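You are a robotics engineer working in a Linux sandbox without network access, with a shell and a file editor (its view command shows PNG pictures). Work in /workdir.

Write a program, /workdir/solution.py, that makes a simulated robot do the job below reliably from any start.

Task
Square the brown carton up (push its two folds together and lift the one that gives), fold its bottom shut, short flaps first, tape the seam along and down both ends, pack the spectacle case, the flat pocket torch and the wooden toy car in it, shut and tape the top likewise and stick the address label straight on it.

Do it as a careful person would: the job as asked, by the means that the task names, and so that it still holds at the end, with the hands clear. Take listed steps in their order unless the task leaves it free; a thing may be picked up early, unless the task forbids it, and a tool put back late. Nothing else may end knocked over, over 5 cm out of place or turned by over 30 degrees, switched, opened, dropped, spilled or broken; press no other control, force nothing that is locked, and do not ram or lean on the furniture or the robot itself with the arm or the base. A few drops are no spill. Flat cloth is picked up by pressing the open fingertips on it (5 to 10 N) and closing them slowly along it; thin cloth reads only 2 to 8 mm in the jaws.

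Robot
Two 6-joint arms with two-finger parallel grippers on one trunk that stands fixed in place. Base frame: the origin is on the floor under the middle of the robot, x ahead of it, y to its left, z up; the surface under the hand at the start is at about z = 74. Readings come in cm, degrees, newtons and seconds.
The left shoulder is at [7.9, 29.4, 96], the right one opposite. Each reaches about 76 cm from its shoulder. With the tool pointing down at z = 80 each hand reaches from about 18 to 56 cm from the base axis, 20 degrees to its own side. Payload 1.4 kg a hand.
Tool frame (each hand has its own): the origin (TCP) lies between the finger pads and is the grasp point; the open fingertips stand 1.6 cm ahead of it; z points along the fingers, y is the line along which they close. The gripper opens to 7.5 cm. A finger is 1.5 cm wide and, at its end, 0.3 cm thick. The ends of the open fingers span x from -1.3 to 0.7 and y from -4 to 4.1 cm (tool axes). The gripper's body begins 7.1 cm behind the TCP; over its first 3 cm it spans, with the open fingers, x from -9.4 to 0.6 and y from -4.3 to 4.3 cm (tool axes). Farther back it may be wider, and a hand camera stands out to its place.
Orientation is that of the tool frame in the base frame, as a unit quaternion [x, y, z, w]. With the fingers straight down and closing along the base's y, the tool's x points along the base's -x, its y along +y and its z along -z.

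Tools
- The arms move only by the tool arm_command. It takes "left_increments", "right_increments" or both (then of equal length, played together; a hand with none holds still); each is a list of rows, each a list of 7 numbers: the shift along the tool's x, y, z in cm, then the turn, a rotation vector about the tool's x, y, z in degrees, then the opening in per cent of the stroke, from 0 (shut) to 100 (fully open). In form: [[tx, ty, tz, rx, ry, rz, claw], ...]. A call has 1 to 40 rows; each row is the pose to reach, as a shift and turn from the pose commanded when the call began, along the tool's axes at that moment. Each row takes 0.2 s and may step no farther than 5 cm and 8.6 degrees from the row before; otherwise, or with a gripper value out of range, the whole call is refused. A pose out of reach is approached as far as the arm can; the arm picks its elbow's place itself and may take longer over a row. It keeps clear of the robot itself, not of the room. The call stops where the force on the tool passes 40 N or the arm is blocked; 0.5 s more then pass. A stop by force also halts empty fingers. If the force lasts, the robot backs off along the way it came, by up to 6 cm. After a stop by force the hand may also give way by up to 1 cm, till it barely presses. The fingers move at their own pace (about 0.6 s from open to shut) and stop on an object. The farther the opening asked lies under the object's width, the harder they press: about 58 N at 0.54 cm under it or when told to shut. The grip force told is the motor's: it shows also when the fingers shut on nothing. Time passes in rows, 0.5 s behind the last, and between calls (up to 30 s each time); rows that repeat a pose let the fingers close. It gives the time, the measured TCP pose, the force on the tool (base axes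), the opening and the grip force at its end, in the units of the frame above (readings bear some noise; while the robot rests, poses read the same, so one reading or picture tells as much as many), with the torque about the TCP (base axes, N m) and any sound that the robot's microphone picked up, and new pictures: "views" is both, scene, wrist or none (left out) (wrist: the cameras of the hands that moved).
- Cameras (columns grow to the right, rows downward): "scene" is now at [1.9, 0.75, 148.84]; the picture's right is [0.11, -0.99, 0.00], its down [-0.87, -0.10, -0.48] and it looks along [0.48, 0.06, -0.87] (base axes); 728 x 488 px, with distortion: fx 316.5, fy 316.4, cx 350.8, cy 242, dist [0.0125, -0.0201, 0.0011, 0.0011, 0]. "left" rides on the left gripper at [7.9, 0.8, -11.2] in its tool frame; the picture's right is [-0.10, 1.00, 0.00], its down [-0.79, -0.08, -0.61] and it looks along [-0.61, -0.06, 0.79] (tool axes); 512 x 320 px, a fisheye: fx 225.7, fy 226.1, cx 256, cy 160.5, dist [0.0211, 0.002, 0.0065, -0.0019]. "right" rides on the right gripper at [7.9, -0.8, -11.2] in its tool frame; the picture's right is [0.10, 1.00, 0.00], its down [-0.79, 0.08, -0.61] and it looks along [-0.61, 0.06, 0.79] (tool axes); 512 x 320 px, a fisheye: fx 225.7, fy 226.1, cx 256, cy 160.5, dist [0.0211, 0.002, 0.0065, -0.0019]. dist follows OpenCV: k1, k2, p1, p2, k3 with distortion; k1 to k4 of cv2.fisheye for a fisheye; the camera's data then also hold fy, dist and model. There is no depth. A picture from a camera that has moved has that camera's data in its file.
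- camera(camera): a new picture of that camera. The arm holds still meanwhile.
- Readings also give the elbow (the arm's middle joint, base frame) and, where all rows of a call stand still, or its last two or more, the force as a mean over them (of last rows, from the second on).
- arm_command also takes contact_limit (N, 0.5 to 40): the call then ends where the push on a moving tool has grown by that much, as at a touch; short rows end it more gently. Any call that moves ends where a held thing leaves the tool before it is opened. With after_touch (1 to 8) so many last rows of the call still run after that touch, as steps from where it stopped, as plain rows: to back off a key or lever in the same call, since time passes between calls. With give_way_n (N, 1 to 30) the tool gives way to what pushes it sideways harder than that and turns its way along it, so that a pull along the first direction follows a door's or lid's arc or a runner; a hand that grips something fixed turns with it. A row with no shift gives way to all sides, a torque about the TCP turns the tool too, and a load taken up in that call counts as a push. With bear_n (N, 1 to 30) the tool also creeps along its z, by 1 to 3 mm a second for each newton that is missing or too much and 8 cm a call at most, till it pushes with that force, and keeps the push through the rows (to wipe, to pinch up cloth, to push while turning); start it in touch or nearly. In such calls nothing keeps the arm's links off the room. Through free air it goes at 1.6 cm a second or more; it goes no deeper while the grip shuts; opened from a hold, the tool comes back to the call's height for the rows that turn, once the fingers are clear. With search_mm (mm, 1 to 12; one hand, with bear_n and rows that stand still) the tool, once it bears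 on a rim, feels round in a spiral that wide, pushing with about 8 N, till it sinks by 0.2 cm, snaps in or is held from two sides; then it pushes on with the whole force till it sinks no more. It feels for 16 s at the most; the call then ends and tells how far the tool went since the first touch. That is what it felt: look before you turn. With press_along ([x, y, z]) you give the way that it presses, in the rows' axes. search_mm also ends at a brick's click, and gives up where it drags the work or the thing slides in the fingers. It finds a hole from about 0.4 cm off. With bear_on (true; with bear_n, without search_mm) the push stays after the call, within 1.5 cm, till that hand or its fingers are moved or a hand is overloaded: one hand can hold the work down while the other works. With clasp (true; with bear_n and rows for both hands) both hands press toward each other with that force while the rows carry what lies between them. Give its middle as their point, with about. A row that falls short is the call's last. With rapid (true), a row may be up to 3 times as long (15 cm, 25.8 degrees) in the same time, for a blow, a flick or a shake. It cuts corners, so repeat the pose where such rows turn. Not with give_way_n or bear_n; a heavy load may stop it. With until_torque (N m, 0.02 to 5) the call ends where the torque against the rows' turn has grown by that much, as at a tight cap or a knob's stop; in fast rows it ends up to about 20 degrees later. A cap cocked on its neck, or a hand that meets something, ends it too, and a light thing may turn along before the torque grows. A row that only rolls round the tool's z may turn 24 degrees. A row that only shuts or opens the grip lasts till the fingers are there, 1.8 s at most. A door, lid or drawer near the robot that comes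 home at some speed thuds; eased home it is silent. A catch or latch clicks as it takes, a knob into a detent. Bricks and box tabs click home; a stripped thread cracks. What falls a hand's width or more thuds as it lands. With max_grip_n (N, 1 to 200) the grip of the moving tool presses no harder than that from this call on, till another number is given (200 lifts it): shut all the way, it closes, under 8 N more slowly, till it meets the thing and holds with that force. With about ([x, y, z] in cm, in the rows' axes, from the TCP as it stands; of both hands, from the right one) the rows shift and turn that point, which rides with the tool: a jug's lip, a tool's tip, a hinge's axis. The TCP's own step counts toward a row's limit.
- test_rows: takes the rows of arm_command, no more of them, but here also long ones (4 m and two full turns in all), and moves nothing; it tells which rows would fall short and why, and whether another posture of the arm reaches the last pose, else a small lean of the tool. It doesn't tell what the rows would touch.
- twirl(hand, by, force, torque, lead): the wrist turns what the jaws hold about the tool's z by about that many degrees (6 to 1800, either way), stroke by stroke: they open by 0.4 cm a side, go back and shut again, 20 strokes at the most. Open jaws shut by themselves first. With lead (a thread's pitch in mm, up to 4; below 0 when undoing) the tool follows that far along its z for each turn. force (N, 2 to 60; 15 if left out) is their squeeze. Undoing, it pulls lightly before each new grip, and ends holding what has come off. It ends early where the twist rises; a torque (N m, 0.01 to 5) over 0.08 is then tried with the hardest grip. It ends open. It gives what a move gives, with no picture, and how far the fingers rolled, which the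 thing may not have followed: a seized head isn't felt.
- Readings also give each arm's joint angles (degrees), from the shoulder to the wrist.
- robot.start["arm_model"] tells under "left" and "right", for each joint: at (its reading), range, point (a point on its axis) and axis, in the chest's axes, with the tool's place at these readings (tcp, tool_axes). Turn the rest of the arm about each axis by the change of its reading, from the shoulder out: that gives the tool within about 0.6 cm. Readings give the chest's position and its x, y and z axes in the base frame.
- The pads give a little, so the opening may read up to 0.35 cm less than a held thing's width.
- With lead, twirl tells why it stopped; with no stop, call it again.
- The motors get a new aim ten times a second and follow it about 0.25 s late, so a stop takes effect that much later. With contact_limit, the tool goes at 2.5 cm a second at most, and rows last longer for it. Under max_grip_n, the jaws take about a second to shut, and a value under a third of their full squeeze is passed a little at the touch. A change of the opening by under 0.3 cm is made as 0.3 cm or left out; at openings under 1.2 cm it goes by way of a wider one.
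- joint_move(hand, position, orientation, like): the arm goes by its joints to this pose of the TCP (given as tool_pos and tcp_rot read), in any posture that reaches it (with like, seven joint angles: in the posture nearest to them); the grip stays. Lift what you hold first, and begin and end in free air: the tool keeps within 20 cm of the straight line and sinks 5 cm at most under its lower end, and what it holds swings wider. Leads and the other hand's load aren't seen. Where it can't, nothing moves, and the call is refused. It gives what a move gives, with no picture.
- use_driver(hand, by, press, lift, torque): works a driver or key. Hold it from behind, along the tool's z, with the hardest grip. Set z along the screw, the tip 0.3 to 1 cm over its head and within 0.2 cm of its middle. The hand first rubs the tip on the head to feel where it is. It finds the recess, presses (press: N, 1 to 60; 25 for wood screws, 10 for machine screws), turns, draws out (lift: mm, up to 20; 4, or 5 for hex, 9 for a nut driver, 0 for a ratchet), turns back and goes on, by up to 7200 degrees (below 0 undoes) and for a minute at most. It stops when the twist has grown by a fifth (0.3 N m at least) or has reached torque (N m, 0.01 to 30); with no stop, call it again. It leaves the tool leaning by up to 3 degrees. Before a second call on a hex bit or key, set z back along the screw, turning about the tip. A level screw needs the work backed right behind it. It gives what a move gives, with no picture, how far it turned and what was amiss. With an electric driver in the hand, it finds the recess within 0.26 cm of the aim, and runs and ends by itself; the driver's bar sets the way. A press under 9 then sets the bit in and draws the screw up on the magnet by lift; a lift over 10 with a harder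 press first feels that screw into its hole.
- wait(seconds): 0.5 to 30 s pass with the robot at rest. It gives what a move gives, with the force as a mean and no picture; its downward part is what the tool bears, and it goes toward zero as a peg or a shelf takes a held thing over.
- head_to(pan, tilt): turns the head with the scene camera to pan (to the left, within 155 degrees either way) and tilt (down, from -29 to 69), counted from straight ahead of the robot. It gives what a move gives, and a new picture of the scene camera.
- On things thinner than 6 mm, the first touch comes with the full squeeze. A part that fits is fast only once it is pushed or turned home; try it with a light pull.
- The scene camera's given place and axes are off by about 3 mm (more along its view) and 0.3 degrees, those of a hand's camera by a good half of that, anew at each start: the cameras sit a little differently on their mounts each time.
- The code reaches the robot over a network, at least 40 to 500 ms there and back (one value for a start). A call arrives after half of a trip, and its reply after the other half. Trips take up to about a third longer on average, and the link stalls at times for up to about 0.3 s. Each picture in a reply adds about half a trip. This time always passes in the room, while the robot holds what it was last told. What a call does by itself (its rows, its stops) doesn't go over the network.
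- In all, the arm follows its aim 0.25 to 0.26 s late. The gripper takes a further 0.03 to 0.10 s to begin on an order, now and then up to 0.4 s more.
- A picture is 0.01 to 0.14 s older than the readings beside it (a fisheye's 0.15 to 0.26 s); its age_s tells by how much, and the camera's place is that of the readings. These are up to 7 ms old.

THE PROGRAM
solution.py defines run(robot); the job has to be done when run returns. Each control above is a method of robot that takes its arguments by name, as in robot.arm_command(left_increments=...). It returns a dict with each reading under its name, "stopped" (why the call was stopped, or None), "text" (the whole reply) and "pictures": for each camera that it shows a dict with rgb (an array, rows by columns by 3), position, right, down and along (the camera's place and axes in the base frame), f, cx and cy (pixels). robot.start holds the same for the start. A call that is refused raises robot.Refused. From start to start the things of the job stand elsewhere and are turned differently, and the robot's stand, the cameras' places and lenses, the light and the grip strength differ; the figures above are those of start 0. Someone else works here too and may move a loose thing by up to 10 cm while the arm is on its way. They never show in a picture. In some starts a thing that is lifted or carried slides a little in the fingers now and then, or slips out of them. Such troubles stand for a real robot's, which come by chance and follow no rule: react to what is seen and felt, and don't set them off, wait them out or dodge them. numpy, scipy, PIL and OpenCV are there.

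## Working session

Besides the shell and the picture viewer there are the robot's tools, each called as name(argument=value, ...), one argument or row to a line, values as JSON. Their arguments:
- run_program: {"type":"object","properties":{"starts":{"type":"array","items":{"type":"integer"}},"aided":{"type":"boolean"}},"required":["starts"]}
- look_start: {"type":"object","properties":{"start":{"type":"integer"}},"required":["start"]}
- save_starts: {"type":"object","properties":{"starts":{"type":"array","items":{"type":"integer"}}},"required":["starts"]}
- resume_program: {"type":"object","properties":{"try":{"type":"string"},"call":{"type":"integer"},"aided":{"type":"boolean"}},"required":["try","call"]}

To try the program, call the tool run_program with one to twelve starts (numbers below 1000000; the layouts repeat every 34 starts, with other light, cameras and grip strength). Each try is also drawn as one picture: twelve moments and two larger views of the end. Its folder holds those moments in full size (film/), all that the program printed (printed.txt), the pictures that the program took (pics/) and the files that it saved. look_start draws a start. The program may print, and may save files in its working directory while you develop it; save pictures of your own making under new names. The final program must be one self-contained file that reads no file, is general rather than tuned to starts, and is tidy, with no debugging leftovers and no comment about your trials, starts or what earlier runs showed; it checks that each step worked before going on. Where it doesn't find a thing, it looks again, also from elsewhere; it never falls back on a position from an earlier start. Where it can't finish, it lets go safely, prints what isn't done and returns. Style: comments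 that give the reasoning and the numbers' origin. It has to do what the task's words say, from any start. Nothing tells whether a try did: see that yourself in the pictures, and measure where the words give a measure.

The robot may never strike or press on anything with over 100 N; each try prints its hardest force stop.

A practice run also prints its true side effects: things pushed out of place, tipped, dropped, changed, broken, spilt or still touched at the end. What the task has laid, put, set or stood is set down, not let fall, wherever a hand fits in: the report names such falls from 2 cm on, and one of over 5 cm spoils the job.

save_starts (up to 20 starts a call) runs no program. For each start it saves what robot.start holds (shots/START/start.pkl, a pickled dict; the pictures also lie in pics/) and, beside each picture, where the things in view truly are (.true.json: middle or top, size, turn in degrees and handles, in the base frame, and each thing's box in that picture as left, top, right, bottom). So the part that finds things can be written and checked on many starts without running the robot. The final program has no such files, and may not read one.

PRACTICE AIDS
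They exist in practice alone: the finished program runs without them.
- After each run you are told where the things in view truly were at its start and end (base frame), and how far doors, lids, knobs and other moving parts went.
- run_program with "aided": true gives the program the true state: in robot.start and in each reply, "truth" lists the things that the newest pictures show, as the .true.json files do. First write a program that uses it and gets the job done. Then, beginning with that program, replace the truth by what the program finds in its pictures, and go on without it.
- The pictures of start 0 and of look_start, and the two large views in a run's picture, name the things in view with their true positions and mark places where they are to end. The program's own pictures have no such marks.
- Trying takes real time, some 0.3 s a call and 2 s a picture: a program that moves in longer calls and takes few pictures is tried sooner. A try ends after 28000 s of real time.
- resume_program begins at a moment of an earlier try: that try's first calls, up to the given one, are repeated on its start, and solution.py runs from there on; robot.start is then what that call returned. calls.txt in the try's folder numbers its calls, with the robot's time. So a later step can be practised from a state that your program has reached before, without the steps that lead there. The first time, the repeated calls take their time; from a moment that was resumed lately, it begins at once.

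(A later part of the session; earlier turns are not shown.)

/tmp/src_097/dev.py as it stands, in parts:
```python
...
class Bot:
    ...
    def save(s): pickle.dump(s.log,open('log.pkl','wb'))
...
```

View /workdir/runs/097_start270/film.png

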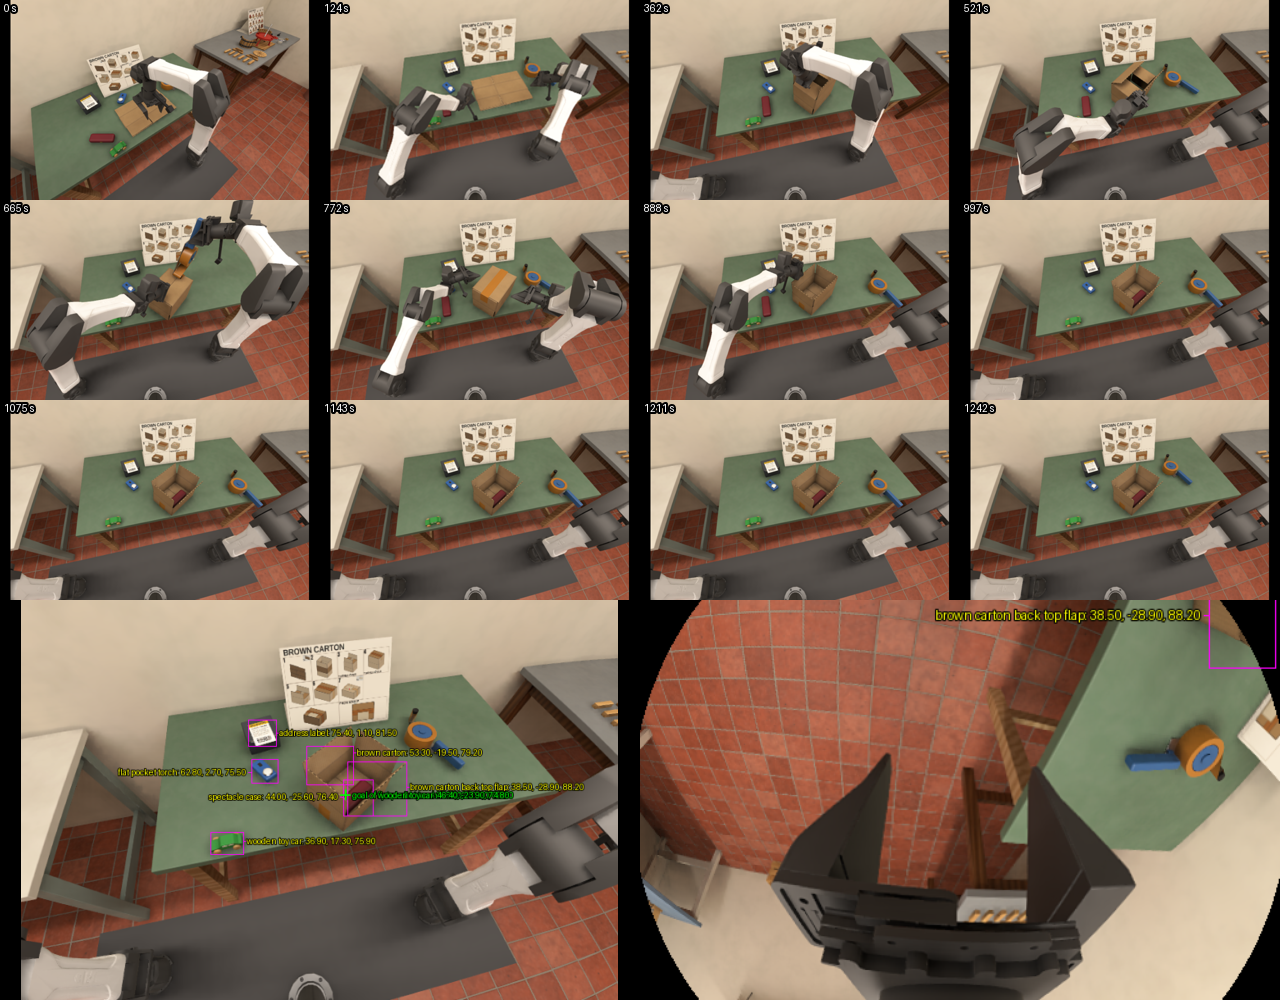

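```bash
cd /workdir; cat src/steps2.py
```

```text
# ---------------------------------------------------------------- loose things
HOVER = 4.5  # the finger ends then pass 2 cm over the tallest of the goods


def good_grip(end, lean, along=0.0, side=0.0):
    """The hand across a thing's width, leaning toward one end, with the finger ends 1.1 cm over the table."""
    R = rot(X, side) @ frame(vec(end * sin(lean), 0, -cos(lean)), x=-end * X)
    return pose([-end * along, 0, 1.1 + 1.6 * cos(lean) + 0.6 * sin(abs(lean)) + 2 * sin(abs(side))], R)


def gun_grip(lean, along, flip, side=0.0):
    """The hand on the gun's handle, leaning toward the roller. With flip -1 the camera is on the roller's side."""
    return pose([along, HANDLE_Y, -0.3 + 1.8 * sin(abs(side))], rot(X, side) @ frame(vec(sin(lean), 0, -cos(lean)), y=flip * Y))


# Only with this grip, near the roll and with the camera forward, does the wrist reach all along the seam.
TAPING_GRIP = gun_grip(20, -19.5, -1)


SIDE_LEANS = (0, -9, 9, -18, 18, -28)
TURNED_OVER = pose([0, 2 * HANDLE_Y, 0], rot(X, 180))  # about the handle
SCOOPING = 5.6  # 1.8 cm more than the handle measures aslant


def come_down(T):
    """A hand that leans sideways begins higher and farther back, for the sake of its lower finger."""
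    return [shifted(T, (HOVER + 4.5 * abs(T[2, 1])) * Z - 3 * T[2, 1] * T[:3, 1]), T]


def take(job, name, plan, widths, force):
    """Picks a thing up and gives the hand and its grip, which plan(place) chooses.

    The hand's own camera has the last word, as the thing may have been moved and the hand is not quite where it reads.
    """
    from_afar, fresh = job.places[name], False
    for _ in range(6):
        place = job.places[name]
        hand, grip = plan(place)
        job.opening[hand] = OPEN
        job.travel(hand, come_down(place @ grip)[0])
        if not job.find(name, job.look(hand)) and not fresh:
            job.search(name)
            moved, from_afar, fresh = differ(job.places[name], from_afar, 1, 5), job.places[name], True
            if not moved:
                job.put(name, place)
            continue
        fresh = False
        over, goal = come_down(job.places[name] @ grip)
        planned, score = (job.rate(hand, come_down(low), OPEN, list(job.blocks)) for low in (place @ grip, goal))
        if differ(goal, place @ grip, 2.5, 15) or score < min(0.8, planned - 0.6):
            continue
        job.settle({hand: over}, turn=True)
        with contextlib.suppress(Stopped):
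            job.move(hand, job.ahead(hand, goal), step=1.2)
        if job.at(hand)[2, 3] > goal[2, 3] + 1.1:
            # A finger has come down on something, so another grip is tried.
            job.missed.append(goal)
            job.move(hand, over)
            continue
        job.settle({hand: goal}, 0.4)
        job.jaws(hand, 0, max_grip_n=force)
        if widths[0] < job.width(hand) < widths[1]:
            hold(job, hand, name, grip)
            return hand, grip
        let_go(job, hand)
    raise Failed("cannot get hold of the " + name)


def hold(job, hand, name, grip):
    job.held[hand] = name, grip, job.places[name]
    job.load[hand] = filled(KINDS[name].blocks(inv(grip)))
    job.remove(name)
    job.missed.clear()


def let_go(job, hand, opening=OPEN, rise=HOVER + 1):
    job.held.pop(hand, None)
    job.load[hand] = job.load[hand][:0]
    job.jaws(hand, opening, max_grip_n=200)
    if rise:
        job.move(hand, shifted(job.aim[hand], rise * Z))


def set_down(job, hand, place=None, grip=None):
    """Lays a held thing at a place, or else back where it was."""
    name, old_grip, old_place = job.held[hand]
    place, grip = old_place if place is None else place, old_grip if grip is None else grip
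    over, goal = come_down(place @ grip)
    job.travel(hand, over, 0.75)
    job.move(hand, shifted(goal, 1.2 * Z), step=1.5)
    job.move(hand, shifted(job.ahead(hand, goal), -0.1 * Z), step=0.6, hold=1)
    let_go(job, hand)
    job.put(name, place)
    job.park(hand)


def again_if_lost(step):
    """Repeats a step with a loose thing if that slipped out of the fingers, once it is found again."""
    def repeated(job, name, *args):
        for left in range(3, -1, -1):
            try:
                return step(job, name, *args)
            except Slipped:
                if not left or not job.held:
                    raise
                let_go(job, *job.held, rise=2)
                job.search(name)
    return repeated


def good_grips(job, name, place, hand, upright=False):
    """The grips with which a hand can take a good there, the best first, each with its score."""
    found = []
    choices = [(0, 6), [0], [0]] if upright else [(0, 15, 30, 42, 50), np.linspace(0, GOODS[name][1][0] / 2 - 2, 3), (0, -12, 12)]
    for end, lean, along, side in itertools.product((1, -1), *choices):
        grip, cost = good_grip(end, lean, along, side), 0.015 * lean + 0.3 * along + 0.08 * abs(side)
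        score = min(2.0, job.rate(hand, come_down(place @ grip), OPEN, [name], floor=-3)) - cost
        if score > -4:
            found.append(Plan(score, hand, grip))
    return sorted(found, key=lambda plan: -plan.score)


def take_good(job, name, plan):
    width = GOODS[name][1][1]
    # The car's body is 1.7 cm narrower than its wheels.
    hand, grip = take(job, name, plan, (width - 2.3, width + 0.7), 35)
    job.move(hand, shifted(job.aim[hand], HOVER * Z), step=1.5)
    return hand, grip


def out_of_the_way(job, name, place):
    """How far a thing at this place is from the room that the work needs."""
    spheres = filled(KINDS[name].blocks(place))
    free = room(spheres, [bench_room(job)])
    return min(free, apart(spheres, job.reserved) - 1) if len(job.reserved) and free > -9 else free


def lies_clear(job, name, place):
    """The gun's handle may jut out over the table's edge, for the gun rests on its roll."""
    blocks = KINDS[name].blocks(place)
    return job.inside_edge(corners(blocks[0])) > 1.5 and room(filled(blocks), job.others(name)) > 2


def moving_plan(job, name, wanted, pull=0.0):
    """The hand, the grip and the nearest free spot that is wanted(place) for one of the goods.

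    Spots count for less where neither hand takes things easily; with a pull, also where the right one does not.
    """
    def cost(i):
        left, right = (max(0, math.dist(spots[i][:2, 3], BASE[hand][:2]) - easy) for hand, easy in zip(HANDS, (53, 43)))
        return 0.015 * math.dist(spots[i][:2, 3], start[:2, 3]) + 0.15 * min(left, right) + pull * right

    start, best = job.places[name], Plan(-99.0, None, None)
    spots = [lying(*spot) for spot in itertools.product(range(22, 62, 3), range(-9, 52, 3), range(0, 360, 30))]
    suits = lru_cache(None)(lambda i: lies_clear(job, name, spots[i]) and wanted(spots[i]))
    for score, hand, grip in sorted((plan for hand in HANDS for plan in good_grips(job, name, start, hand)[:6]),
                                    key=lambda plan: -plan.score):
        if score > best.score + 0.5:
            plan = job.choose(hand, lambda i: solve(hand, spots[i] @ grip)[1] > 3 and suits(i) and come_down(spots[i] @ grip),
                              [range(len(spots))], cost, enough=2.0, opening=OPEN, skip=[name],
                              mates=job.shapes(other(hand), [PARKED[other(hand)]] * 2))
            if min(score, plan.score) > best.score:
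                best = Plan(min(score, plan.score), (hand, grip), spots[plan.choice[0]])
    return best


@again_if_lost
def move_good(job, name, *wishes):
    """If something is moved meanwhile, the chosen spot may be taken, and the good goes back where it was."""
    plans = []

    def plan(place):
        plans.append(feasible(moving_plan(job, name, *wishes), "move the " + name, -4))
        job.park(other(plans[-1].choice[0]))
        return plans[-1].choice

    hand, grip = take_good(job, name, plan)
    job.travel(hand, come_down(plans[-1].way @ grip)[0], 0.75)
    quiet = job.review(job.look())
    set_down(job, hand, plans[-1].way if quiet else None)
    job.search(*[name] if quiet else [good for good in GOODS if good in job.places])


def gun_at(x, y, yaw):
    """The lying gun whose handle is gripped at (x, y)."""
    return lying(x, y, yaw) @ pose([19.5, -HANDLE_Y, GUN_HALF])


def take_gun(job, plan):
    """The place from which the gun is first taken is its home. The head tells that better than the hand's camera."""
    places = []

    def noted(place):
        places.append(place)
        return "right", plan(place)

    take(job, "tape gun", noted, (1.6, 3.0), 200)
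    if job.gun_home is None:
        job.gun_home = places[-1]
    job.move("right", shifted(job.aim["right"], (HOVER + 1) * Z), step=1.5)


def top_grip(gun, *grip):
    return TURNED_OVER @ gun_grip(*grip) if on_back(gun) else gun_grip(*grip)


def gun_plan(job, gun, goals):
    """The first of the goals that the hand reaches well, and a grip from above that suits both places.

    Where the handle lies across the arm's reach, the hand has to lean sideways; the jaws then turn the gun with them.
    """
    def way(i, lean, along, flip, first, last):
        lying_alike = on_back(gun) == on_back(goals[i])
        return lying_alike and [T for G, side in ((gun, first), (goals[i], last))
                                for T in come_down(G @ top_grip(G, lean, along, flip, side))]

    def cost(i, lean, along, flip, first, last):
        return 0.1 * i + 0.01 * abs(lean - 20) - 0.15 * (along + 21) + 0.06 * (abs(first) + abs(last))

    choices = [range(len(goals)), range(-10, 51, 10), (-21, -24, -26), (1, -1), SIDE_LEANS, (0, -8, 8)]
    return job.choose("right", way, choices, cost, enough=1.5, opening=OPEN, skip=["tape gun"])


@again_if_lost
def move_gun(job, name, goals):
    plans = []

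    def plan(gun):
        plans.append(feasible(gun_plan(job, gun, goals), "move the tape gun"))
        return top_grip(gun, *plans[-1].choice[1:5])

    take_gun(job, plan)
    i, lean, along, flip, _, last = plans[-1].choice
    set_down(job, "right", goals[i], top_grip(goals[i], lean, along, flip, last))


def scoop_plan(job, gun):
    """The hand comes from the robot's side, with one finger along the table and under the handle, which is 1.3 cm over it.
    Gives its poses above, before and at the handle."""
    def way(along, pitch, skew):
        handle = gun @ pose([along, HANDLE_Y, 0])
        across = cross(Z, gun[:3, 0])
        level = rot(Z, skew) @ across * np.sign(across @ outward("right", handle))
        T = pose(handle[:3, 3] + 0.7 * Z + level, frame(level * cos(pitch) - Z * sin(pitch), x=gun[:3, 0]))
        return [shifted(T, 3 * Z - 6 * level), shifted(T, -6 * level), T]

    return job.choose("right", way, [(-22, -24, -26), (25, 21, 29), range(-36, 37, 12)], enough=1.5, opening=SCOOPING,
                      cost=lambda along, pitch, skew: 0.15 * (-22 - along) + 0.05 * abs(pitch - 25) + 0.025 * abs(skew),
                      skip=["tape gun"], work=[gun_blocks(gun)[:1]] * 3)


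def from_above(job, gun, sides=(0,)):
    """The room for the best grip from above."""
    return job.choose("right", lambda *grip: come_down(gun @ top_grip(gun, *grip)),
                      [range(0, 51, 10), (-21, -26), (1, -1), sides], enough=1.5, opening=OPEN, skip=["tape gun"]).score


def scooping_spots(job, lie=np.eye(4)):
    """Free spots where the hand can take the gun both from above and from the side, the best first, with the latter way."""
    spots = [gun_at(*(BASE["right"] + reach * heading(azimuth))[:2], azimuth + turn) @ lie
             for reach in (44, 48) for azimuth in range(-55, -14, 8) for turn in (-120, -90, -60, 60, 90, 120)]
    plans = [(gun, scoop_plan(job, gun)) for gun in spots if lies_clear(job, "tape gun", gun) and from_above(job, gun) > 0]
    return [(gun, plan.way) for gun, plan in sorted(plans, key=lambda entry: -entry[1].score) if plan.score > -1]


def scoop_gun(job):
    """A hand that takes the handle from the side reaches 20 cm farther than from above, and can turn the gun over."""
    def roll_beyond(gun, way):
        return gun[:3, 1] @ way[2][:3, 2] > 0

    gun = job.places["tape gun"]
    above, before, goal = way = feasible(scoop_plan(job, gun), "get under the tape gun's handle").way
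    spots = [spot for spot in scooping_spots(job) if roll_beyond(*spot) == roll_beyond(gun, way)]
    if not spots:
        raise Failed("found no place for the tape gun")
    job.opening["right"] = SCOOPING
    job.travel("right", above)
    job.move("right", job.ahead("right", shifted(before, 1.5 * Z)), step=1)
    job.feel(["right"], -Z, 4, 0.5, 4.5)
    job.move("right", shifted(job.aim["right"], goal[:3, 3] - before[:3, 3]), step=1)
    job.jaws("right", 0, max_grip_n=200)
    if TRACE: print("   scooped", len(LOG) - 1, job.width("right"))
    if job.width("right") > 2:
        hold(job, "right", "tape gun", inv(gun) @ goal)
        gun, (above, before, goal) = spots[0]
        with contextlib.suppress(Slipped):
            job.move("right", shifted(job.at("right"), 7 * Z - 3 * outward("right", job.at("right"))), step=1.2)
            job.travel("right", shifted(goal, 10 * Z), 0.6)
            job.move("right", shifted(goal, 1.5 * Z), step=1)
        job.put("tape gun", gun)
    let_go(job, "right", SCOOPING + 1, 0)
    job.move("right", shifted(drawn_back(job.aim["right"], 7), -1.5 * Z), step=1.2)


def retrieve_gun(job):
    """A gun that has slipped out may lie on its back, or too far off to be taken from above."""
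    for _ in range(6):
        gun = job.places["tape gun"]
        near = from_above(job, gun, SIDE_LEANS) > -2
        if job.gun_home is None or near and not on_back(gun):
            return
        if near and scoop_plan(job, gun).score < 0:
            move_gun(job, "tape gun", [spot for spot, _ in scooping_spots(job, TURNED_OVER)[:8]])
        else:
            scoop_gun(job)
        job.search("tape gun")
    raise Failed("cannot get the tape gun back")


def gun_ready(job):
    """The spot nearest to the gun, out of the way, where it can be taken with the taping grip."""
    start = (job.places["tape gun"] @ TAPING_GRIP)[:2, 3]

    def way(*place):
        gun = gun_at(*place)
        good = solve("right", gun @ TAPING_GRIP)[1] > 4 and lies_clear(job, "tape gun", gun)
        good = good and out_of_the_way(job, "tape gun", gun) > 1.5
        return good and come_down(gun @ TAPING_GRIP) + come_down(gun @ gun_grip(30, -21, 1))

    return job.choose("right", way, [range(20, 50, 2), range(-78, -44, 2), range(-20, 91, 10)], enough=2.0, opening=OPEN,
                      cost=lambda x, y, yaw: 0.02 * math.dist((x, y), start) + 0.005 * abs(yaw), skip=["tape gun"])


def room_for_taping_grip(job, gun):
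    return job.rate("right", come_down(gun @ TAPING_GRIP), OPEN, ["tape gun"])


def ready_gun(job):
    """Moves the gun out of the way and within reach of the taping grip, unless it lies so."""
    retrieve_gun(job)
    gun = job.places["tape gun"]
    if out_of_the_way(job, "tape gun", gun) < 0 or room_for_taping_grip(job, gun) < 0.6:
        spot = gun_at(*feasible(gun_ready(job), "lay the tape gun ready").choice)
        move_gun(job, "tape gun", [spot])


def cut_off(job, name):
    """Whether a good lies where the hands can take it only as long as no carton stands on the bench."""
    def easiest():
        return max((plan.score for hand in HANDS for plan in good_grips(job, name, job.places[name], hand)), default=-9)

    now, job.blocks["bench"] = easiest(), Carton(job.bench).resting().hull()
    later = easiest()
    del job.blocks["bench"]
    return later < -0.6 and now > later + 0.5


def make_room(job):
    """Moves aside the loose things that are in the way, or would be out of reach later. Tells whether there were any."""
    names = [name for name in LOOSE if name in job.places
             and (out_of_the_way(job, name, job.places[name]) < 0 or name in GOODS and cut_off(job, name))]
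    for name in sorted(names, key=lambda n: -job.places[n][1, 3]):
        if name in GOODS:
            move_good(job, name, lambda place: out_of_the_way(job, name, place) > 2.5)
        else:
            ready_gun(job)
    return bool(names)


def return_gun(job):
    """Lays the gun back where it was, or as near to that as the hand reaches."""
    home, middle = job.gun_home, apply(job.gun_home, GUN_MIDDLE)
    nearer = -outward("right", pose(middle))
    for tries, leeway in enumerate((2, 3.2, 3.6, 4.2)):
        job.search("tape gun")
        if not differ(job.places["tape gun"] @ pose(GUN_MIDDLE), home @ pose(GUN_MIDDLE), leeway, 5.5 * leeway):
            return
        if tries < 3:
            retrieve_gun(job)
            move_gun(job, "tape gun", [shifted(turned(home, Z, turn, middle), by * nearer)
                                       for by in (0, 1.2, 2.4) for turn in (0, -8, -16)])
    raise Failed("the tape gun is not back in its place")
```

```bash
cd /workdir; cat src/steps5.py; ls runs/097_start270/pics | grep png | tr '\n' ' ' | cut -c 600-; echo; awk '{print substr($0,1,170)}' runs/097_start270/calls.txt | sed -n '380,520p'
```

```text
# ---------------------------------------------------------------- turning over
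# Between two finger ends the carton swings as on an axle. This point of the end walls is about level with its centre of
# mass and nearer, so that the carton comes to hang with its far wall down once it is lifted by 5.5 cm.
AXLE, LIFT = vec(0, -4.2, -1.6), 8.0
CLASP = 14  # N; the fingers hold on card with a seventh of their push, and the carton weighs 1 N


def laid_over(carton, shift, turn=90):
    """The carton after such a turn and a shift, seen from its open end."""
    T = turned(carton.T, carton.seam, -turn, apply(carton.T, AXLE)) @ pose(0 * Z, rot(X, 180))
    return Carton(T, carton.shear, carton.lower, carton.upper).moved(shift).resting()


def clasp_plan(job, shift, skip=()):
    """The hands only shift, for the carton slides out between finger ends that turn. They keep out of its swing, and
    touch it with a corner: a finger's end that lies flat on the wall would keep it from swinging."""
    carton = job.carton
    swing = Block(carton.T @ pose(AXLE + 4 * Z), (LENGTH + 2 * CARD, 28, 36))

    def way(hand, *slope):
        T, out = on_wall(carton, OUTWARD[hand] * X, AXLE, *slope), OUTWARD[hand] * carton.seam
        held = [T, shifted(T, LIFT * Z), shifted(T, shift + 0.8 * Z)]
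        if abs(T[:3, 0] @ out) > 0.36 and all(solve(hand, squeezing(hand, H, -CLASP * out))[1] > 2 for H in held):
            return [shifted(T, 3 * out), *held, shifted(held[-1], 4 * out + 2 * Z)]

    return choose_clasp(job, way, (0, 30, -30, -45, 60, -60, 150, -150, 180),
                        lambda pitch, inward, roll: 3 * max(0, 0.55 - abs(cos(roll)) * cos(inward)),
                        work=[[swing]] * 3 + [laid_over(carton, shift).blocks()] * 2, skip=["carton", *skip])


def rising(job, carton, floor=-99.0):
    """How well a lying carton can be stood up, were the loose things away, and balls round what that sweeps over.
    The carton may come to lie a little nearer to the robot than meant, where the left wrist meets the right shoulder."""
    cartons = carton_way(job, carton, LOOSE)
    spheres = np.vstack([filled(c.blocks()) for c in cartons[:-1]])
    score = min(room(spheres, job.others("carton", *LOOSE) + TRUNK) - 0.5, job.inside_edge([carton.middle]) - 7)
    if score <= floor:
        return score, spheres
    plan = stand_plan(job, carton_way(job, carton.moved(-1.5 * X), LOOSE), LOOSE)
    return min(score, plan.score + 0.5), np.vstack([spheres, *job.shapes("left", plan.way or [], 0)])


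def choose_lying_place(job, first=True):
    """How far to shift the carton so that it can be stood up again. Reserves the room."""
    best = (-99, None, None)
    for along, across in sorted(itertools.product((0, -4, 4, 8), (0, 4, 6, 8, 12)), key=lambda p: math.dist(p, (0, 7.1))):
        shift = along * job.carton.seam + across * job.carton.across
        score, spheres = rising(job, laid_over(job.carton, shift), best[0])
        if score > best[0]:
            plan = clasp_plan(job, shift, LOOSE)
            if plan.score > best[0]:
                swept = [b for hand, way in plan.way.items() for b in job.shapes(hand, way, 0)]
                best = (min(score, plan.score), shift, np.vstack([spheres, *swept]))
        if best[0] > 0.6:
            break
    if best[0] < 0 and differ(job.carton.T, job.carton.but(T=job.bench).resting().T, 2, 5) and first:
        slide_to(job, job.bench, 2, 5)
        return choose_lying_place(job, False)
    if best[1] is None:
        raise Failed("found no place to turn the carton over")
    job.reserve(best[2])
    return best[1]


def lay_ready(job):
    """Slides the lying carton to where it can be stood up, if it has come to lie badly."""
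    best = (stand_plan(job, carton_way(job, job.carton)).score + 0.7, job.carton)
    for x, y in sorted(itertools.product(range(43, 53, 3), range(-28, -11, 4)), key=lambda p: math.dist(p, (48, -19))):
        if best[0] < 0.2:
            carton = job.carton.moved(vec(x, y, 0) - job.carton.middle * (1, 1, 0), -58 - bearing(job.carton.seam))
            if room(filled(carton.hull()), job.others("carton")) > 1:
                best = max(best, (rising(job, carton, best[0])[0], carton), key=lambda entry: entry[0])
    slide_to(job, best[1].T, 2, 7)


def tail_share(sight, carton):
    """How much of the tape on the left end shows where it would be."""
    middle = vec(-LENGTH / 2 - CARD, 0, (1 if carton.upper is None else -1) * (HEIGHT / 2 - 1.8))
    return sight.mask("tape")[sight.draw([prism(carton.T @ pose(middle), oblong(0, 4), -1.8, 1.8)]) > 0].mean()


def see_which(job, *guesses):
    """Tells which way up the carton has come to rest. Its outlines are much alike, so the tape has the last word."""
    job.park(*HANDS)
    for head in HEAD_POSES[:3]:
        sight = job.look(head=head)
        fits = [job.fit_carton(sight, guess, 7.5) for guess in guesses]
        shares = [tail_share(sight, carton) if carton else 0 for carton in fits]
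        if TRACE: print("   which", shares)
        if max(shares) > 0.3:
            return job.put_carton(fits[np.argmax(shares)])
    raise Failed("lost sight of the carton")


def lay_over(job):
    """Lifts the carton between the hands till it has swung round, and lays it on its far wall."""
    shift = choose_lying_place(job)
    make_room(job)
    carton = job.carton
    try:
        carried = carry_clasped(job, feasible(clasp_plan(job, shift), "clasp the carton").way, CLASP)
    except Stopped:
        carried = True
        for hand in HANDS:
            job.back_off(hand)
    if carried:
        job.blocks["carton"] += laid_over(carton, shift).hull()
        see_which(job, carton.moved(shift), laid_over(carton, shift), laid_over(carton, shift, 180))
    job.reserve()


def turn_over(job):
    """A quarter turn between the hands, and another one by a flap."""
    for _ in range(6):
        if job.carton.upper is None:
            lay_over(job)
    if job.carton.upper is None:
        raise Failed("the carton did not swing over")
    if job.carton.axis[2] < 0.5:
        lay_ready(job)
    stand_up(job)
    if job.pinching("left"):
        steer(job, "left", tilt=TIPPED)
    else:
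        to_bench(job, 3, 7)
    spread_long_flaps(job)


# ---------------------------------------------------------------- packing
def in_carton(carton, along, across, height, tilt=0.0):
    """The hand pointing down into the carton with its camera toward the left end and its finger ends at that height over
    the bottom. It is 20.2 cm long, so it fits no other way. A tilt takes the finger ends toward the far wall."""
    p = carton.middle + along * carton.seam + across * carton.across + (height - HEIGHT / 2) * Z
    return tip_at(p, rot(carton.seam, tilt) @ frame(-Z, x=-carton.seam))


def packing_way(carton, across, height, tilt, ease):
    """The hand goes in with room on the fingers' side. Then it shifts till they touch the flap there, which leaves all
    the spare 1.8 cm to the camera, whatever the errors. With the camera in, it shifts back, or the wrist's motor would
    land on that flap. Over the carton it leans as far as the arm's reach asks."""
    rim, low = HEIGHT + FLAP, max(height + 1, 5)
    return [in_carton(carton, -0.5, 0, rim + 3.5, ease), in_carton(carton, -0.5, 0, rim - 4, ease / 3),
            in_carton(carton, -0.5, 0, rim - 8.5), in_carton(carton, 2.0, 0, rim - 8.5),
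            in_carton(carton, 1.6, across, rim - 9, tilt), in_carton(carton, 1.4, across, low, tilt),
            in_carton(carton, 0.2, across, low, tilt), in_carton(carton, 0.2, across, height + 1, tilt)]


# Where each thing goes: how far from the middle toward the far wall, on how high a bed, and the hand's tilt. The hand is
# too long to reach the carton's ends, so there are two lanes only and the torch lies on the case. The wrist's motor
# stands out toward the far flap, so that lane is nearer to the middle.
PACKING = {"spectacle case": (-3.6, 0, -5), "wooden toy car": (3.1, 0, 13), "flat pocket torch": (-3.4, 3.4, -2)}


def shows_inside(job, name):
    sight = job.look("right")
    mouth = prism(job.carton.T, oblong(LENGTH - 2, WIDTH - 2), -3, 0)
    return np.count_nonzero(sight.mask(GOODS[name][0]) & (sight.draw([mouth]) > 0)) > 150


def within_reach(job, name, spare, least, place):
    """Whether the right hand can take a good there from straight above, as it has to for packing, with the least room
    given, and also so many spare centimetres farther out. Near full stretch, the arm sags and swings."""
    return any(score > least and solve("right", shifted(place @ grip, HOVER * Z + spare * outward("right", place)))[1] > 0
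               for score, _, grip in good_grips(job, name, place, "right", upright=True))


def at_hand(job, name, least=0):
    return within_reach(job, name, 1.5, least, job.places[name])


def passing_on(job, name):
    """What a good's new spot has to be like, if the right hand cannot pack it from the old one."""
    return partial(within_reach, job, name, 2.5, 0.33), 0.15


def lies_inside(job, name):
    """Looks for a good that has been let go. The head sees it in the carton as if it lay on the table there."""
    if name not in job.places:
        job.search(name)
    if job.carton.hull()[0].distance(job.places[name][:3, 3] + Z) < 0:
        job.remove(name)
    return name not in job.places


@again_if_missed
@again_if_lost
def pack_good(job, name):
    def grip(place):
        if not within_reach(job, name, 0, -1.8, place):
            raise Missed("cannot reach the " + name)
        return "right", good_grips(job, name, place, "right", upright=True)[0].way

    if lies_inside(job, name):
        return job.packed.add(name)
    # A good comes to lie a centimetre off its spot, so less room has to do once it has been moved.
    for least in (0, -1, -1.4):
        if not at_hand(job, name, least):
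            move_good(job, name, *passing_on(job, name))
    job.park("left")
    take_good(job, name, grip)
    across, bed, tilt = PACKING[name]
    for _ in range(4):
        way = partial(packing_way, job.carton, across, bed + 1.3, tilt)
        plan = feasible(job.choose("right", way, [range(0, 31, 6)], cost=lambda ease: 0.04 * ease, enough=2.0,
                                   opening=job.width("right"), skip=["carton"]), "reach into the carton")
        job.travel("right", plan.way[0], 0.75)
        if still_there(job):
            break
    job.settle({"right": plan.way[0]}, turn=True)
    job.move("right", *[job.ahead("right", T) for T in plan.way[1:3]], step=1.5, turn=4)
    job.move("right", *[job.ahead("right", T) for T in plan.way[3:]], step=1.2, turn=4)
    job.feel(["right"], -Z, farthest=2.2)
    let_go(job, "right", job.width("right") + (1.0 if name != "wooden toy car" else 1.4), 0)
    out = in_carton(job.carton, 0.8, across, 9, tilt), in_carton(job.carton, 1.2, 0, 11), *plan.way[1::-1]
    job.move("right", *out, step=1.5, turn=4)
    if not shows_inside(job, name):
        raise Missed("the %s does not show in the carton" % name)
    job.packed.add(name)


def pack(job):
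    """Both hands reach only a small patch of the table, where the goods are passed on. What is in the way there goes
    to the left, but the car may as well go in first."""
    def packable(name):
        return at_hand(job, name) or moving_plan(job, name, *passing_on(job, name)).score > -1.5

    case, car, torch = PACKING
    for name in (case, torch, car):
        for blocking, shift_it in ((car, False), (torch, True), (car, True)):
            if name not in job.places or packable(name):
                break
            if blocking == name or blocking not in job.places:
                continue
            if blocking == car and packable(car):
                pack_good(job, car)
            elif shift_it and job.places[blocking][1, 3] < 20:
                move_good(job, blocking, lambda place: place[1, 3] > 22)
        if name not in job.packed:
            pack_good(job, name)
289_scene.png 295_scene.png 297_right.png 304_scene.png 306_left.png 310_scene.png 311_scene.png 312_scene.png 315_scene.png 332_scene.png 342_scene.png 368_scene.png 369_scene.png 372_scene.png 378_scene.png 381_scene.png 387_scene.png 390_scene.png 397_scene.png 399_right.png 412_scene.png 419_scene.png 423_scene.png 430_scene.png 434_scene.png 444_scene.png 447_left.png 453_scene.png 460_scene.png 462_right.png 468_scene.png 480_right.png 483_left.png 485_scene.png 487_left.png 494_left.png 496_scene.png 499_right.png 503_left.png 505_scene.png 507_left.png 509_scene.png 510_scene.png 512_right.png 515_left.png 517_scene.png 518_scene.png 520_right.png 524_left.png 526_scene.png 527_scene.png 529_right.png 533_left.png 535_scene.png 536_scene.png 538_right.png 541_left.png 543_scene.png 545_right.png 547_right.png 549_scene.png 551_right.png 562_scene.png 

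380 840.9 s arm_command
381 843.5 s arm_command
382 851.0 s arm_command
383 852.5 s arm_command
384 858.4 s arm_command
385 862.4 s arm_command
386 862.6 s camera
387 872.7 s arm_command
388 874.2 s arm_command
389 875.0 s arm_command
390 875.1 s camera
391 876.8 s arm_command
392 878.2 s arm_command
393 879.3 s arm_command
394 880.7 s arm_command
395 887.1 s arm_command
396 888.0 s arm_command
397 888.1 s camera
398 889.2 s arm_command
399 892.3 s arm_command
400 893.5 s arm_command
401 893.7 s camera
402 895.4 s arm_command
403 897.0 s arm_command
404 901.0 s arm_command
405 902.7 s arm_command
406 904.1 s arm_command
407 905.3 s arm_command
408 906.7 s arm_command
409 908.0 s arm_command
410 914.9 s arm_command
411 915.0 s camera
412 919.0 s arm_command
413 924.0 s arm_command
414 924.2 s camera
415 925.1 s arm_command
416 926.6 s arm_command
417 928.6 s arm_command
418 929.8 s arm_command
419 932.9 s arm_command
420 933.0 s camera
421 934.0 s arm_command
422 935.2 s arm_command
423 936.6 s arm_command
424 938.0 s arm_command
425 939.3 s arm_command
426 944.6 s arm_command
427 944.7 s camera
428 951.6 s arm_command
429 951.7 s camera
430 952.6 s arm_command
431 954.1 s arm_command
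432 956.1 s arm_command
433 957.3 s arm_command
434 963.2 s arm_command
435 963.3 s camera
436 964.5 s arm_command
437 967.1 s arm_command
438 970.5 s arm_command
439 971.4 s arm_command
440 972.2 s arm_command
441 973.0 s arm_command
442 973.9 s arm_command
443 974.7 s arm_command
444 975.5 s arm_command
445 976.9 s arm_command
446 981.0 s arm_command
447 981.1 s camera
448 985.3 s arm_command
449 991.2 s arm_command
450 991.3 s camera
451 997.3 s arm_command
452 997.5 s camera
453 1003.7 s arm_command
454 1003.8 s camera
455 1004.8 s arm_command
456 1006.4 s arm_command
457 1010.0 s arm_command
458 1011.7 s arm_command
459 1012.9 s arm_command
460 1014.0 s arm_command
461 1014.1 s camera
462 1020.1 s arm_command
463 1020.2 s camera
464 1030.1 s arm_command
465 1031.0 s arm_command
466 1031.1 s camera
467 1041.7 s arm_command
468 1044.7 s arm_command
469 1051.9 s arm_command
470 1052.0 s camera
471 1059.2 s arm_command
472 1059.3 s camera
473 1066.9 s arm_command
474 1067.0 s camera
475 1074.2 s arm_command
476 1074.3 s camera
477 1074.8 s camera
478 1084.5 s arm_command
479 1084.7 s camera
480 1093.6 s arm_command
481 1100.4 s arm_command
482 1100.5 s camera
483 1107.8 s arm_command
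484 1107.9 s camera
485 1108.4 s camera
486 1117.9 s arm_command
487 1118.0 s camera
488 1127.7 s arm_command
489 1128.9 s arm_command
490 1136.1 s arm_command
491 1136.2 s camera
492 1143.2 s arm_command
493 1143.3 s camera
494 1143.7 s camera
495 1153.4 s arm_command
496 1153.5 s camera
497 1163.0 s arm_command
498 1164.1 s arm_command
499 1170.9 s arm_command
500 1171.0 s camera
501 1178.2 s arm_command
502 1178.3 s camera
503 1178.7 s camera
504 1187.7 s arm_command
505 1187.8 s camera
506 1196.7 s arm_command
507 1203.9 s arm_command
508 1204.0 s camera
509 1211.0 s arm_command
510 1211.1 s camera
511 1215.2 s arm_command
512 1215.3 s camera
513 1216.8 s arm_command
514 1216.9 s camera
515 1220.8 s arm_command
516 1220.9 s camera
517 1224.7 s arm_command
518 1224.9 s camera
519 1225.9 s arm_command
520 1227.4 s arm_command
```

```bash
cd /workdir; cat src/arms.py
```

```text
# ---------------------------------------------------------------- moving
class Failed(Exception):
    """A step did not work and the job cannot go on."""


class Stopped(Failed):
    """A move ended early, for the hand met something."""


class Slipped(Stopped):
    """A move ended early, for the hand lost what it held."""


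class Missed(Failed):
    """A thing was not where the hand went for it."""


def differ(A, B, shift, turn):
    """Whether two poses are more than so many centimetres or degrees apart."""
    return max(np.divide(gap(A, B), (shift, turn))) > 1


def other(hand):
    return HANDS[hand == "left"]


def tip_at(p, R):
    """The tool pose that has the finger ends at p."""
    return pose(p - R @ TIP, R)


def pointing(p, pitch, azimuth, roll=0):
    """Finger ends at p, pointing down by pitch. With no roll the jaws are level and the camera is below."""
    z = heading(azimuth) * cos(pitch) - Z * sin(pitch)
    return tip_at(p, frame(z, y=heading(azimuth + 90)) @ rot(Z, roll))


def drawn_back(T, by):
    return T @ pose([0, 0, -by])


def outward(hand, T):
    """The level way from an arm's shoulder to a pose."""
    return unit((T[:3, 3] - BASE[hand]) * vec(1, 1, 0))


def steps(A, B, step, turn):
    d, a = gap(A, B)
    return max(1, int(np.ceil(max(d / step, a / turn) - 1e-6)))


Plan = namedtuple("Plan", "score choice way")


def strictly(free):
    """A lack of room counts fourfold where the robot itself would stop short."""
    return min(free, 4 * free)


def feasible(plan, what, least=-3.0):
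    """The balls round the hand are generous, so a plan may cut into them a little."""
    if plan.score < least:
        raise Failed("found no way to " + what)
    return plan


class Arms:
    """Turns poses in the base frame into rows, and keeps track of what was commanded."""

    def __init__(self, robot):
        self.robot, self.heard = robot, []
        self.note(robot.start)
        self.aim = {h: self.at(h) for h in HANDS}
        self.opening = {h: self.width(h) for h in HANDS}
        self.load = {h: np.zeros((0, 4)) for h in HANDS}  # balls round a held thing, in the tool frame
        self.blocks, self.walls = {}, []  # what stands in the room, by name, and the carton's own walls and flaps
        self.missed = []  # poses in which the jaws have just failed to get hold
        self.random = np.random.default_rng(0)

    def note(self, reply):
        if "left_tool_pos" in reply:
            self.now = reply
        self.heard += reply.get("text", "").partition("heard:")[2].split("\n")[0].replace(",", " ").split()
        return reply

    def call(self, name, **args):
        try:
            return self.note(getattr(self.robot, name)(**args))
        except self.robot.Refused as refusal:
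            raise Failed("the robot refused a call: %s" % refusal) from refusal

    def at(self, hand):
        return pose(self.now[hand + "_tool_pos"], Rot.from_quat(self.now[hand + "_tcp_rot"]).as_matrix())

    def tip(self, hand):
        return apply(self.at(hand), TIP)

    def width(self, hand):
        return self.now[hand + "_grip_width"]

    def force(self, hand):
        return vec(*self.now[hand + "_ft_force"])

    def play(self, paths, **options):
        """One row for each pose."""
        count = max(map(len, paths.values()))
        paths = {h: p + p[-1:] * (count - len(p)) for h, p in paths.items()}
        for i in range(0, count, 40):
            for h, path in paths.items():
                moves = [inv(self.aim[h]) @ T for T in path[i:i + 40]]
                claw = float(np.clip(self.opening[h] / 0.075, 0, 100))
                options[h + "_increments"] = [[*M[:3, 3].tolist(), *rotvec(M[:3, :3]).tolist(), claw] for M in moves]
            reply = self.call("arm_command", **options)
            for h, path in paths.items():
                self.aim[h] = self.at(h) if h + " hand out of reach" in reply["text"] else path[i:i + 40][-1]
            if reply["stopped"]:
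                # A stop takes the command back to the reading, also for a hand that did not move.
                self.aim = {h: self.at(h) for h in HANDS}
            slipped = "left the tool" in str(reply["stopped"])
            if slipped and all(self.opening[h] > 2 for h in paths):
                # Jaws that are not shut have only brushed something.
                row = i + int(re.search(r"row (\d+)", reply["stopped"])[1]) - 1
                return self.glide(**{h: path[row:] for h, path in paths.items()})
            if reply["stopped"]:
                raise (Slipped if slipped else Stopped)("a move was %s" % reply["stopped"])

    def glide(self, left=(), right=(), step=2.5, turn=7, hold=0, **options):
        """Straight moves through the given poses, both hands in step."""
        ways = {h: list(w) for h, w in zip(HANDS, (left, right)) if len(w)}
        paths, last = {h: [] for h in ways}, dict(self.aim)
        for i in range(max(map(len, ways.values()))):
            goals = {h: w[min(i, len(w) - 1)] for h, w in ways.items()}
            n = max(steps(last[h], T, step, turn) for h, T in goals.items())
            for h, T in goals.items():
                paths[h] += [blend(last[h], T, (k + 1) / n) for k in range(n)]
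            last = goals
        self.play({h: p + p[-1:] * hold for h, p in paths.items()}, **options)

    def move(self, hand, *way, **options):
        self.glide(**{hand: way}, **options)

    def jaws(self, hand, opening, **options):
        self.opening[hand] = opening
        self.play({hand: [self.aim[hand]] * 3}, **options)

    def ahead(self, hand, T):
        """The command that brings the hand to T if it lags as it does now."""
        return T @ inv(self.at(hand)) @ self.aim[hand]

    def settle(self, goals, within=0.25, axes=(1, 1, 1), turn=False):
        """Makes up for the soft joints' lag till the readings are at the goals. Gives the lag by hand."""
        if turn:
            self.glide(**{h: [self.ahead(h, T)] for h, T in goals.items()})
        for _ in range(2):
            errors = {h: (T[:3, 3] - self.at(h)[:3, 3]) * axes for h, T in goals.items()}
            if max(np.linalg.norm(e) for e in errors.values()) < within:
                break
            self.glide(**{h: [shifted(self.aim[h], np.clip(e, -1.5, 1.5))] for h, e in errors.items()})
        return {h: self.aim[h][:3, 3] - T[:3, 3] for h, T in goals.items()}

    def feel(self, hands, way, force=5.0, step=0.3, farthest=3.0):
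        """Edges the hands on till each meets something. Gives where their finger ends then read.

        The hands must have come that way already, so that the joints' friction is in the first reading. Steps are
        short since an upright hand is as stiff as 30 N a centimetre.
        """
        before = {h: self.force(h) @ way for h in hands}
        going = list(hands)
        for _ in range(int(farthest / step)):
            self.glide(**{h: [shifted(self.aim[h], step * way)] for h in going})
            going = [h for h in going if before[h] - self.force(h) @ way < force]
            if not going:
                break
        return {h: self.tip(h) for h in hands}

    def press(self, hand, T, force):
        """Pushes with the finger ends at T, and puts the push right by its reading. Along the fingers the hand is so stiff
        that an error of a few millimetres would drive them into the card."""
        goal, free, push = self.ahead(hand, T), self.force(hand), 0.6 * force
        # The command for a push lies centimetres to the side, so the hand has to touch first.
        self.move(hand, goal, step=1)
        for _ in range(3):
            self.move(hand, loaded(hand, goal, (push, apply(T, TIP))), step=1, hold=2)
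            if (self.tip(hand) - apply(T, TIP)) @ unit(force) > 1.5:
                raise Stopped("there is nothing to press on")
            push = push + 0.8 * (force + self.force(hand) - free)

    def body(self, hand):
        """Balls round an arm where it is now."""
        return self.shape(hand, solve(hand, self.at(hand))[0])

    def shape(self, hand, q, opening=None):
        """Balls round an arm and what it holds."""
        b = balls(hand, q, self.opening[hand] if opening is None else opening)
        load = self.load[hand]
        if len(load):
            b = np.vstack([np.column_stack([apply(chain(hand, q)[0], load[:, :3]), load[:, 3]]), b])
        return b

    def shapes(self, hand, way, opening=None):
        return [self.shape(hand, solve(hand, T)[0], w) for T, w in zip(way, np.broadcast_to(opening, len(way)))]

    def clearances(self, hand, q, mate):
        """The room between an arm and each thing that it could run into."""
        b = self.shape(hand, q)
        return vec(*[room(b, blocks) for blocks in (*self.blocks.values(), self.walls)],
                   (b[:, 2] - b[:, 3]).min() - TABLE, own_room(hand, b), between(b, mate))

    def route(self, hand, goal, keep=3.0):
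        """Joint angles along a free way to a pose: straight if possible, else by two random trees."""
        mate = self.body(other(hand))
        ends = [np.clip(solve(hand, T)[0], Q_LO + 0.5, Q_HI - 0.5) for T in (self.aim[hand], goal)]
        tight = [self.clearances(hand, q, mate) for q in ends]
        places = [chain(hand, q)[0][:3, 3] for q in ends]

        def free(q):
            # Less room has to do close to an end that has less itself.
            p = chain(hand, q)[0][:3, 3]
            need = np.minimum(*[c - 1 / keep + 0.09 * keep * np.linalg.norm(p - e) for c, e in zip(tight, places)])
            return all(self.clearances(hand, q, mate) > np.minimum(keep, need))

        def joined(a, b):
            n = int(np.abs((b - a) * vec(1, 1, 0.8, 0.5, 0.5, 0.4)).max() / 2) + 1
            return all(free(a + (b - a) * k / n) for k in sorted(range(1, n + 1), key=lambda k: -(k & -k)))

        if joined(*ends):
            return ends
        trees = [[(q, None)] for q in ends]
        for tree, T in zip(trees, (self.aim[hand], goal)):
            # From a tight spot, the way out is mostly upward or backward.
            for q, margin in (solve(hand, shifted(drawn_back(T, back), up * Z)) for back in (0, 6) for up in (5, 14)):
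                if margin > 0 and joined(tree[0][0], q):
                    tree.append((q, tree[0]))
        lo = np.maximum(np.minimum(*ends) - 50, vec(-100, -60, -70, -80, -75, -112))
        hi = np.minimum(np.maximum(*ends) + 50, vec(100, 80, 80, 84, 75, 112))
        for k in range(int(1200 / keep)):
            mine, theirs = trees[k % 2], trees[1 - k % 2]
            target = theirs[k // 2][0] if k < 2 * len(theirs) and k < 10 else self.random.uniform(lo, hi)
            near = min(mine, key=lambda node: np.linalg.norm(node[0] - target))
            q = near[0] + (target - near[0]) * min(1, 35 / np.linalg.norm(target - near[0]))
            if not joined(near[0], q):
                continue
            mine.append((q, near))
            meet = min(theirs, key=lambda node: np.linalg.norm(node[0] - q))
            if joined(q, meet[0]):
                halves = [[], []]
                for half, node in zip(halves, (mine[-1], meet) if k % 2 == 0 else (meet, mine[-1])):
                    while node:
                        half.append(node[0])
                        node = node[1]
                way = halves[0][::-1] + halves[1]
                for _ in range(40):
                    i, j = sorted(self.random.choice(len(way) - 1, 2))
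                    a, b = (way[n] + (way[n + 1] - way[n]) * self.random.uniform() for n in (i, j))
                    if i < j and joined(a, b):
                        way[i + 1:j + 1] = [a, b]
                return way
        if keep > 1:
            return self.route(hand, goal, keep / 2)
        raise Failed("found no free way for the %s arm" % hand)

    def travel(self, hand, goal, pace=1.0):
        """A move through free air, round whatever is known to stand there."""
        for _ in range(3):
            rows = self.rows_to(hand, goal, pace)
            self.play({hand: rows})
            # No friction or load drags a hand this far. If nothing holds it back, the robot has cut an earlier move short,
            # and its aim is not the one noted here.
            shift, turn, force = (4.5, 13, 12) if len(self.load[hand]) else (1.1, 5, 7)
            if not differ(self.at(hand), goal, shift, turn):
                return
            if np.linalg.norm(self.force(hand)) > force:
                self.move(hand, *rows[:-6:-1])
                raise Stopped("the %s hand has met something on its way" % hand)
            self.aim[hand] = self.at(hand)
        # At a joint's limit the hand stays a little short.
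        if differ(self.at(hand), goal, 2 * shift, 2 * turn):
            raise Failed("the %s arm does not get through" % hand)

    def rows_to(self, hand, goal, pace):
        """At full pace a row is 4 cm or 8 degrees. The arm then trails by 5 cm and cuts corners, so it slows down where it
        has less room than that."""
        way, mate = self.route(hand, goal), self.body(other(hand))
        angles = np.vstack([np.linspace(a, b, int(np.abs(b - a).max() * 1.5) + 2)[1:] for a, b in zip(way, way[1:])])
        fine = [chain(hand, q)[0] for q in angles[:-1]] + [goal]
        paces = np.repeat([np.clip(self.clearances(hand, q, mate).min() / 5, 0.45, pace) for q in angles[::5]], 5)
        rows, last = [], self.aim[hand]
        for T, after, limits in zip(fine, fine[1:] + [None], np.outer(paces, (4, 8))):
            if after is None or steps(last, after, *limits) > 1:
                n = steps(last, T, *limits)
                rows += [blend(last, T, (k + 1) / n) for k in range(n)]
                last = T
        return rows

    def rate(self, hand, way, opening=None, skip=(), work=None, mates=None, floor=-99.0):
        """The least room along a way, in cm; 5 degrees to a joint's limit count as 1 cm.

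        For each pose, opening may give the jaws' width, work the blocks that the finger ends work on,
        and mates the other arm's balls.
        """
        blocks = [k for name, ks in self.blocks.items() if name not in skip for k in ks]
        solved, held = [], len(self.load[hand])
        worst = 99.0 if all(differ(T, bad, 1.5, 10) for T in way for bad in self.missed) else -0.5
        for T in way:
            q, margin = solve(hand, T)
            worst = min(worst, strictly(margin / 5))
            if worst <= floor:
                return worst
            solved.append(q)
        for i, (q, width) in enumerate(zip(solved, np.broadcast_to(opening, len(way)))):
            b = self.shape(hand, q, width)
            # The finger ends are meant to touch; what lies behind them may come close, if it must.
            rest = np.delete(b[held:], FINGER_ENDS, 0)
            near = min(room(rest, work[i] if work else ()), (rest[:, 2] - rest[:, 3]).min() - TABLE)
            worst = min(worst, room(b, blocks), strictly(own_room(hand, b)), 2.5 * near)
            if mates:
                worst = min(worst, strictly(between(b, mates[i])))
            if worst <= floor:
                break
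        return worst

    def choose(self, hand, make, choices, cost=None, enough=3.0, **rating):
        """Of the ways that make() gives for the choices (if any), the one with the most room, less its cost."""
        best = Plan(-99.0, None, None)
        priced = [(cost(*choice) if cost else 0, choice) for choice in itertools.product(*choices)]
        for price, choice in sorted(priced, key=lambda entry: entry[0]):
            way = make(*choice) if enough - price > best.score else None
            if way:
                score = min(enough, self.rate(hand, way, floor=best.score + price, **rating)) - price
                if score > best.score:
                    best = Plan(score, choice, way)
        return best

    def choose_both(self, make, choices, **options):
        """Ways that the two hands can go at the same time; choices and ways are given by hand."""
        alone = {h: self.choose(h, partial(make, h), choices, **options) for h in HANDS}
        best = Plan(-99.0, None, None)
        if min(plan.score for plan in alone.values()) <= best.score:
            return best
        for first in HANDS:
            score, choice, way = alone[first]
            second = other(first)
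            mates = self.shapes(first, way, options.get("opening"))
            mate = self.choose(second, partial(make, second), choices, mates=mates, **options)
            if min(score, mate.score) > best.score:
                best = Plan(min(score, mate.score), {first: choice, second: mate.choice}, {first: way, second: mate.way})
            if best.score >= min(plan.score for plan in alone.values()):
                break
        return best
```

```bash
cd /workdir; cat tools/pic.py; cat > /tmp/mont.py <<'EOF'
import sys
from PIL import Image, ImageDraw
d=sys.argv[1]; names=sys.argv[2:]
ims=[Image.open(f'/workdir/runs/{d}/pics/{n}.png').convert('RGB') for n in names]
W,H=600,400
c=3
r=(len(ims)+c-1)//c
m=Image.new('RGB',(c*W,r*H))
for i,(im,n) in enumerate(zip(ims,names)):
    im=im.copy(); im.thumbnail((W,H)) if im.width>W else None
    m.paste(im,((i%c)*W,(i//c)*H)); ImageDraw.Draw(m).text(((i%c)*W+3,(i//c)*H+3),n,fill='yellow')
m.save('/tmp/m.png')
EOF
python3 /tmp/mont.py 097_start270 397_scene 399_right 412_scene 419_scene 423_scene 430_scene 434_scene 444_scene 447_left 453_scene 460_scene 462_right
```

```text
# ./py tools/pic.py RUN_startN i j ... [-c cols] [-s scale] [-z 1 = no crop]: pictures of these log entries -> /tmp/m.png
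import sys,glob,os,cv2
sys.path.insert(0,'/workdir/tools')
from mont import mont
a=sys.argv[1:]; opt={}
for k in('-c','-s','-z'):
    if k in a: i=a.index(k); opt[k]=float(a[i+1]); del a[i:i+2]
files=[];labs=[]
for w in a:
    if 'start' in w:
        d='/workdir/runs/'+w; run=w
        pics=sorted(glob.glob(d+'/pics/*.png'),key=lambda f:int(os.path.basename(f).split('_')[0])); pics=[p for p in pics if not os.path.basename(p).startswith('000')]
        idx=[int(l.split()[0]) for l in open(d+'/calls.txt') if l.split()[-1] in('camera','head_to')][-len(pics):]
        if os.path.exists(d+'/offset'): idx=[i-int(open(d+'/offset').read()) for i in idx]
        continue
    k=min(range(len(idx)),key=lambda k:abs(idx[k]-int(w))); im=cv2.imread(pics[k])
    if not opt.get('-z'): im=im[30:330,230:550] if 'scene' in pics[k] else im[10:310,96:416]
    files.append(im); labs.append(f'{run} #{idx[k]}')
mont(files,'/tmp/m.png',int(opt.get('-c',3)),opt.get('-s',1.6),None,labs)
```

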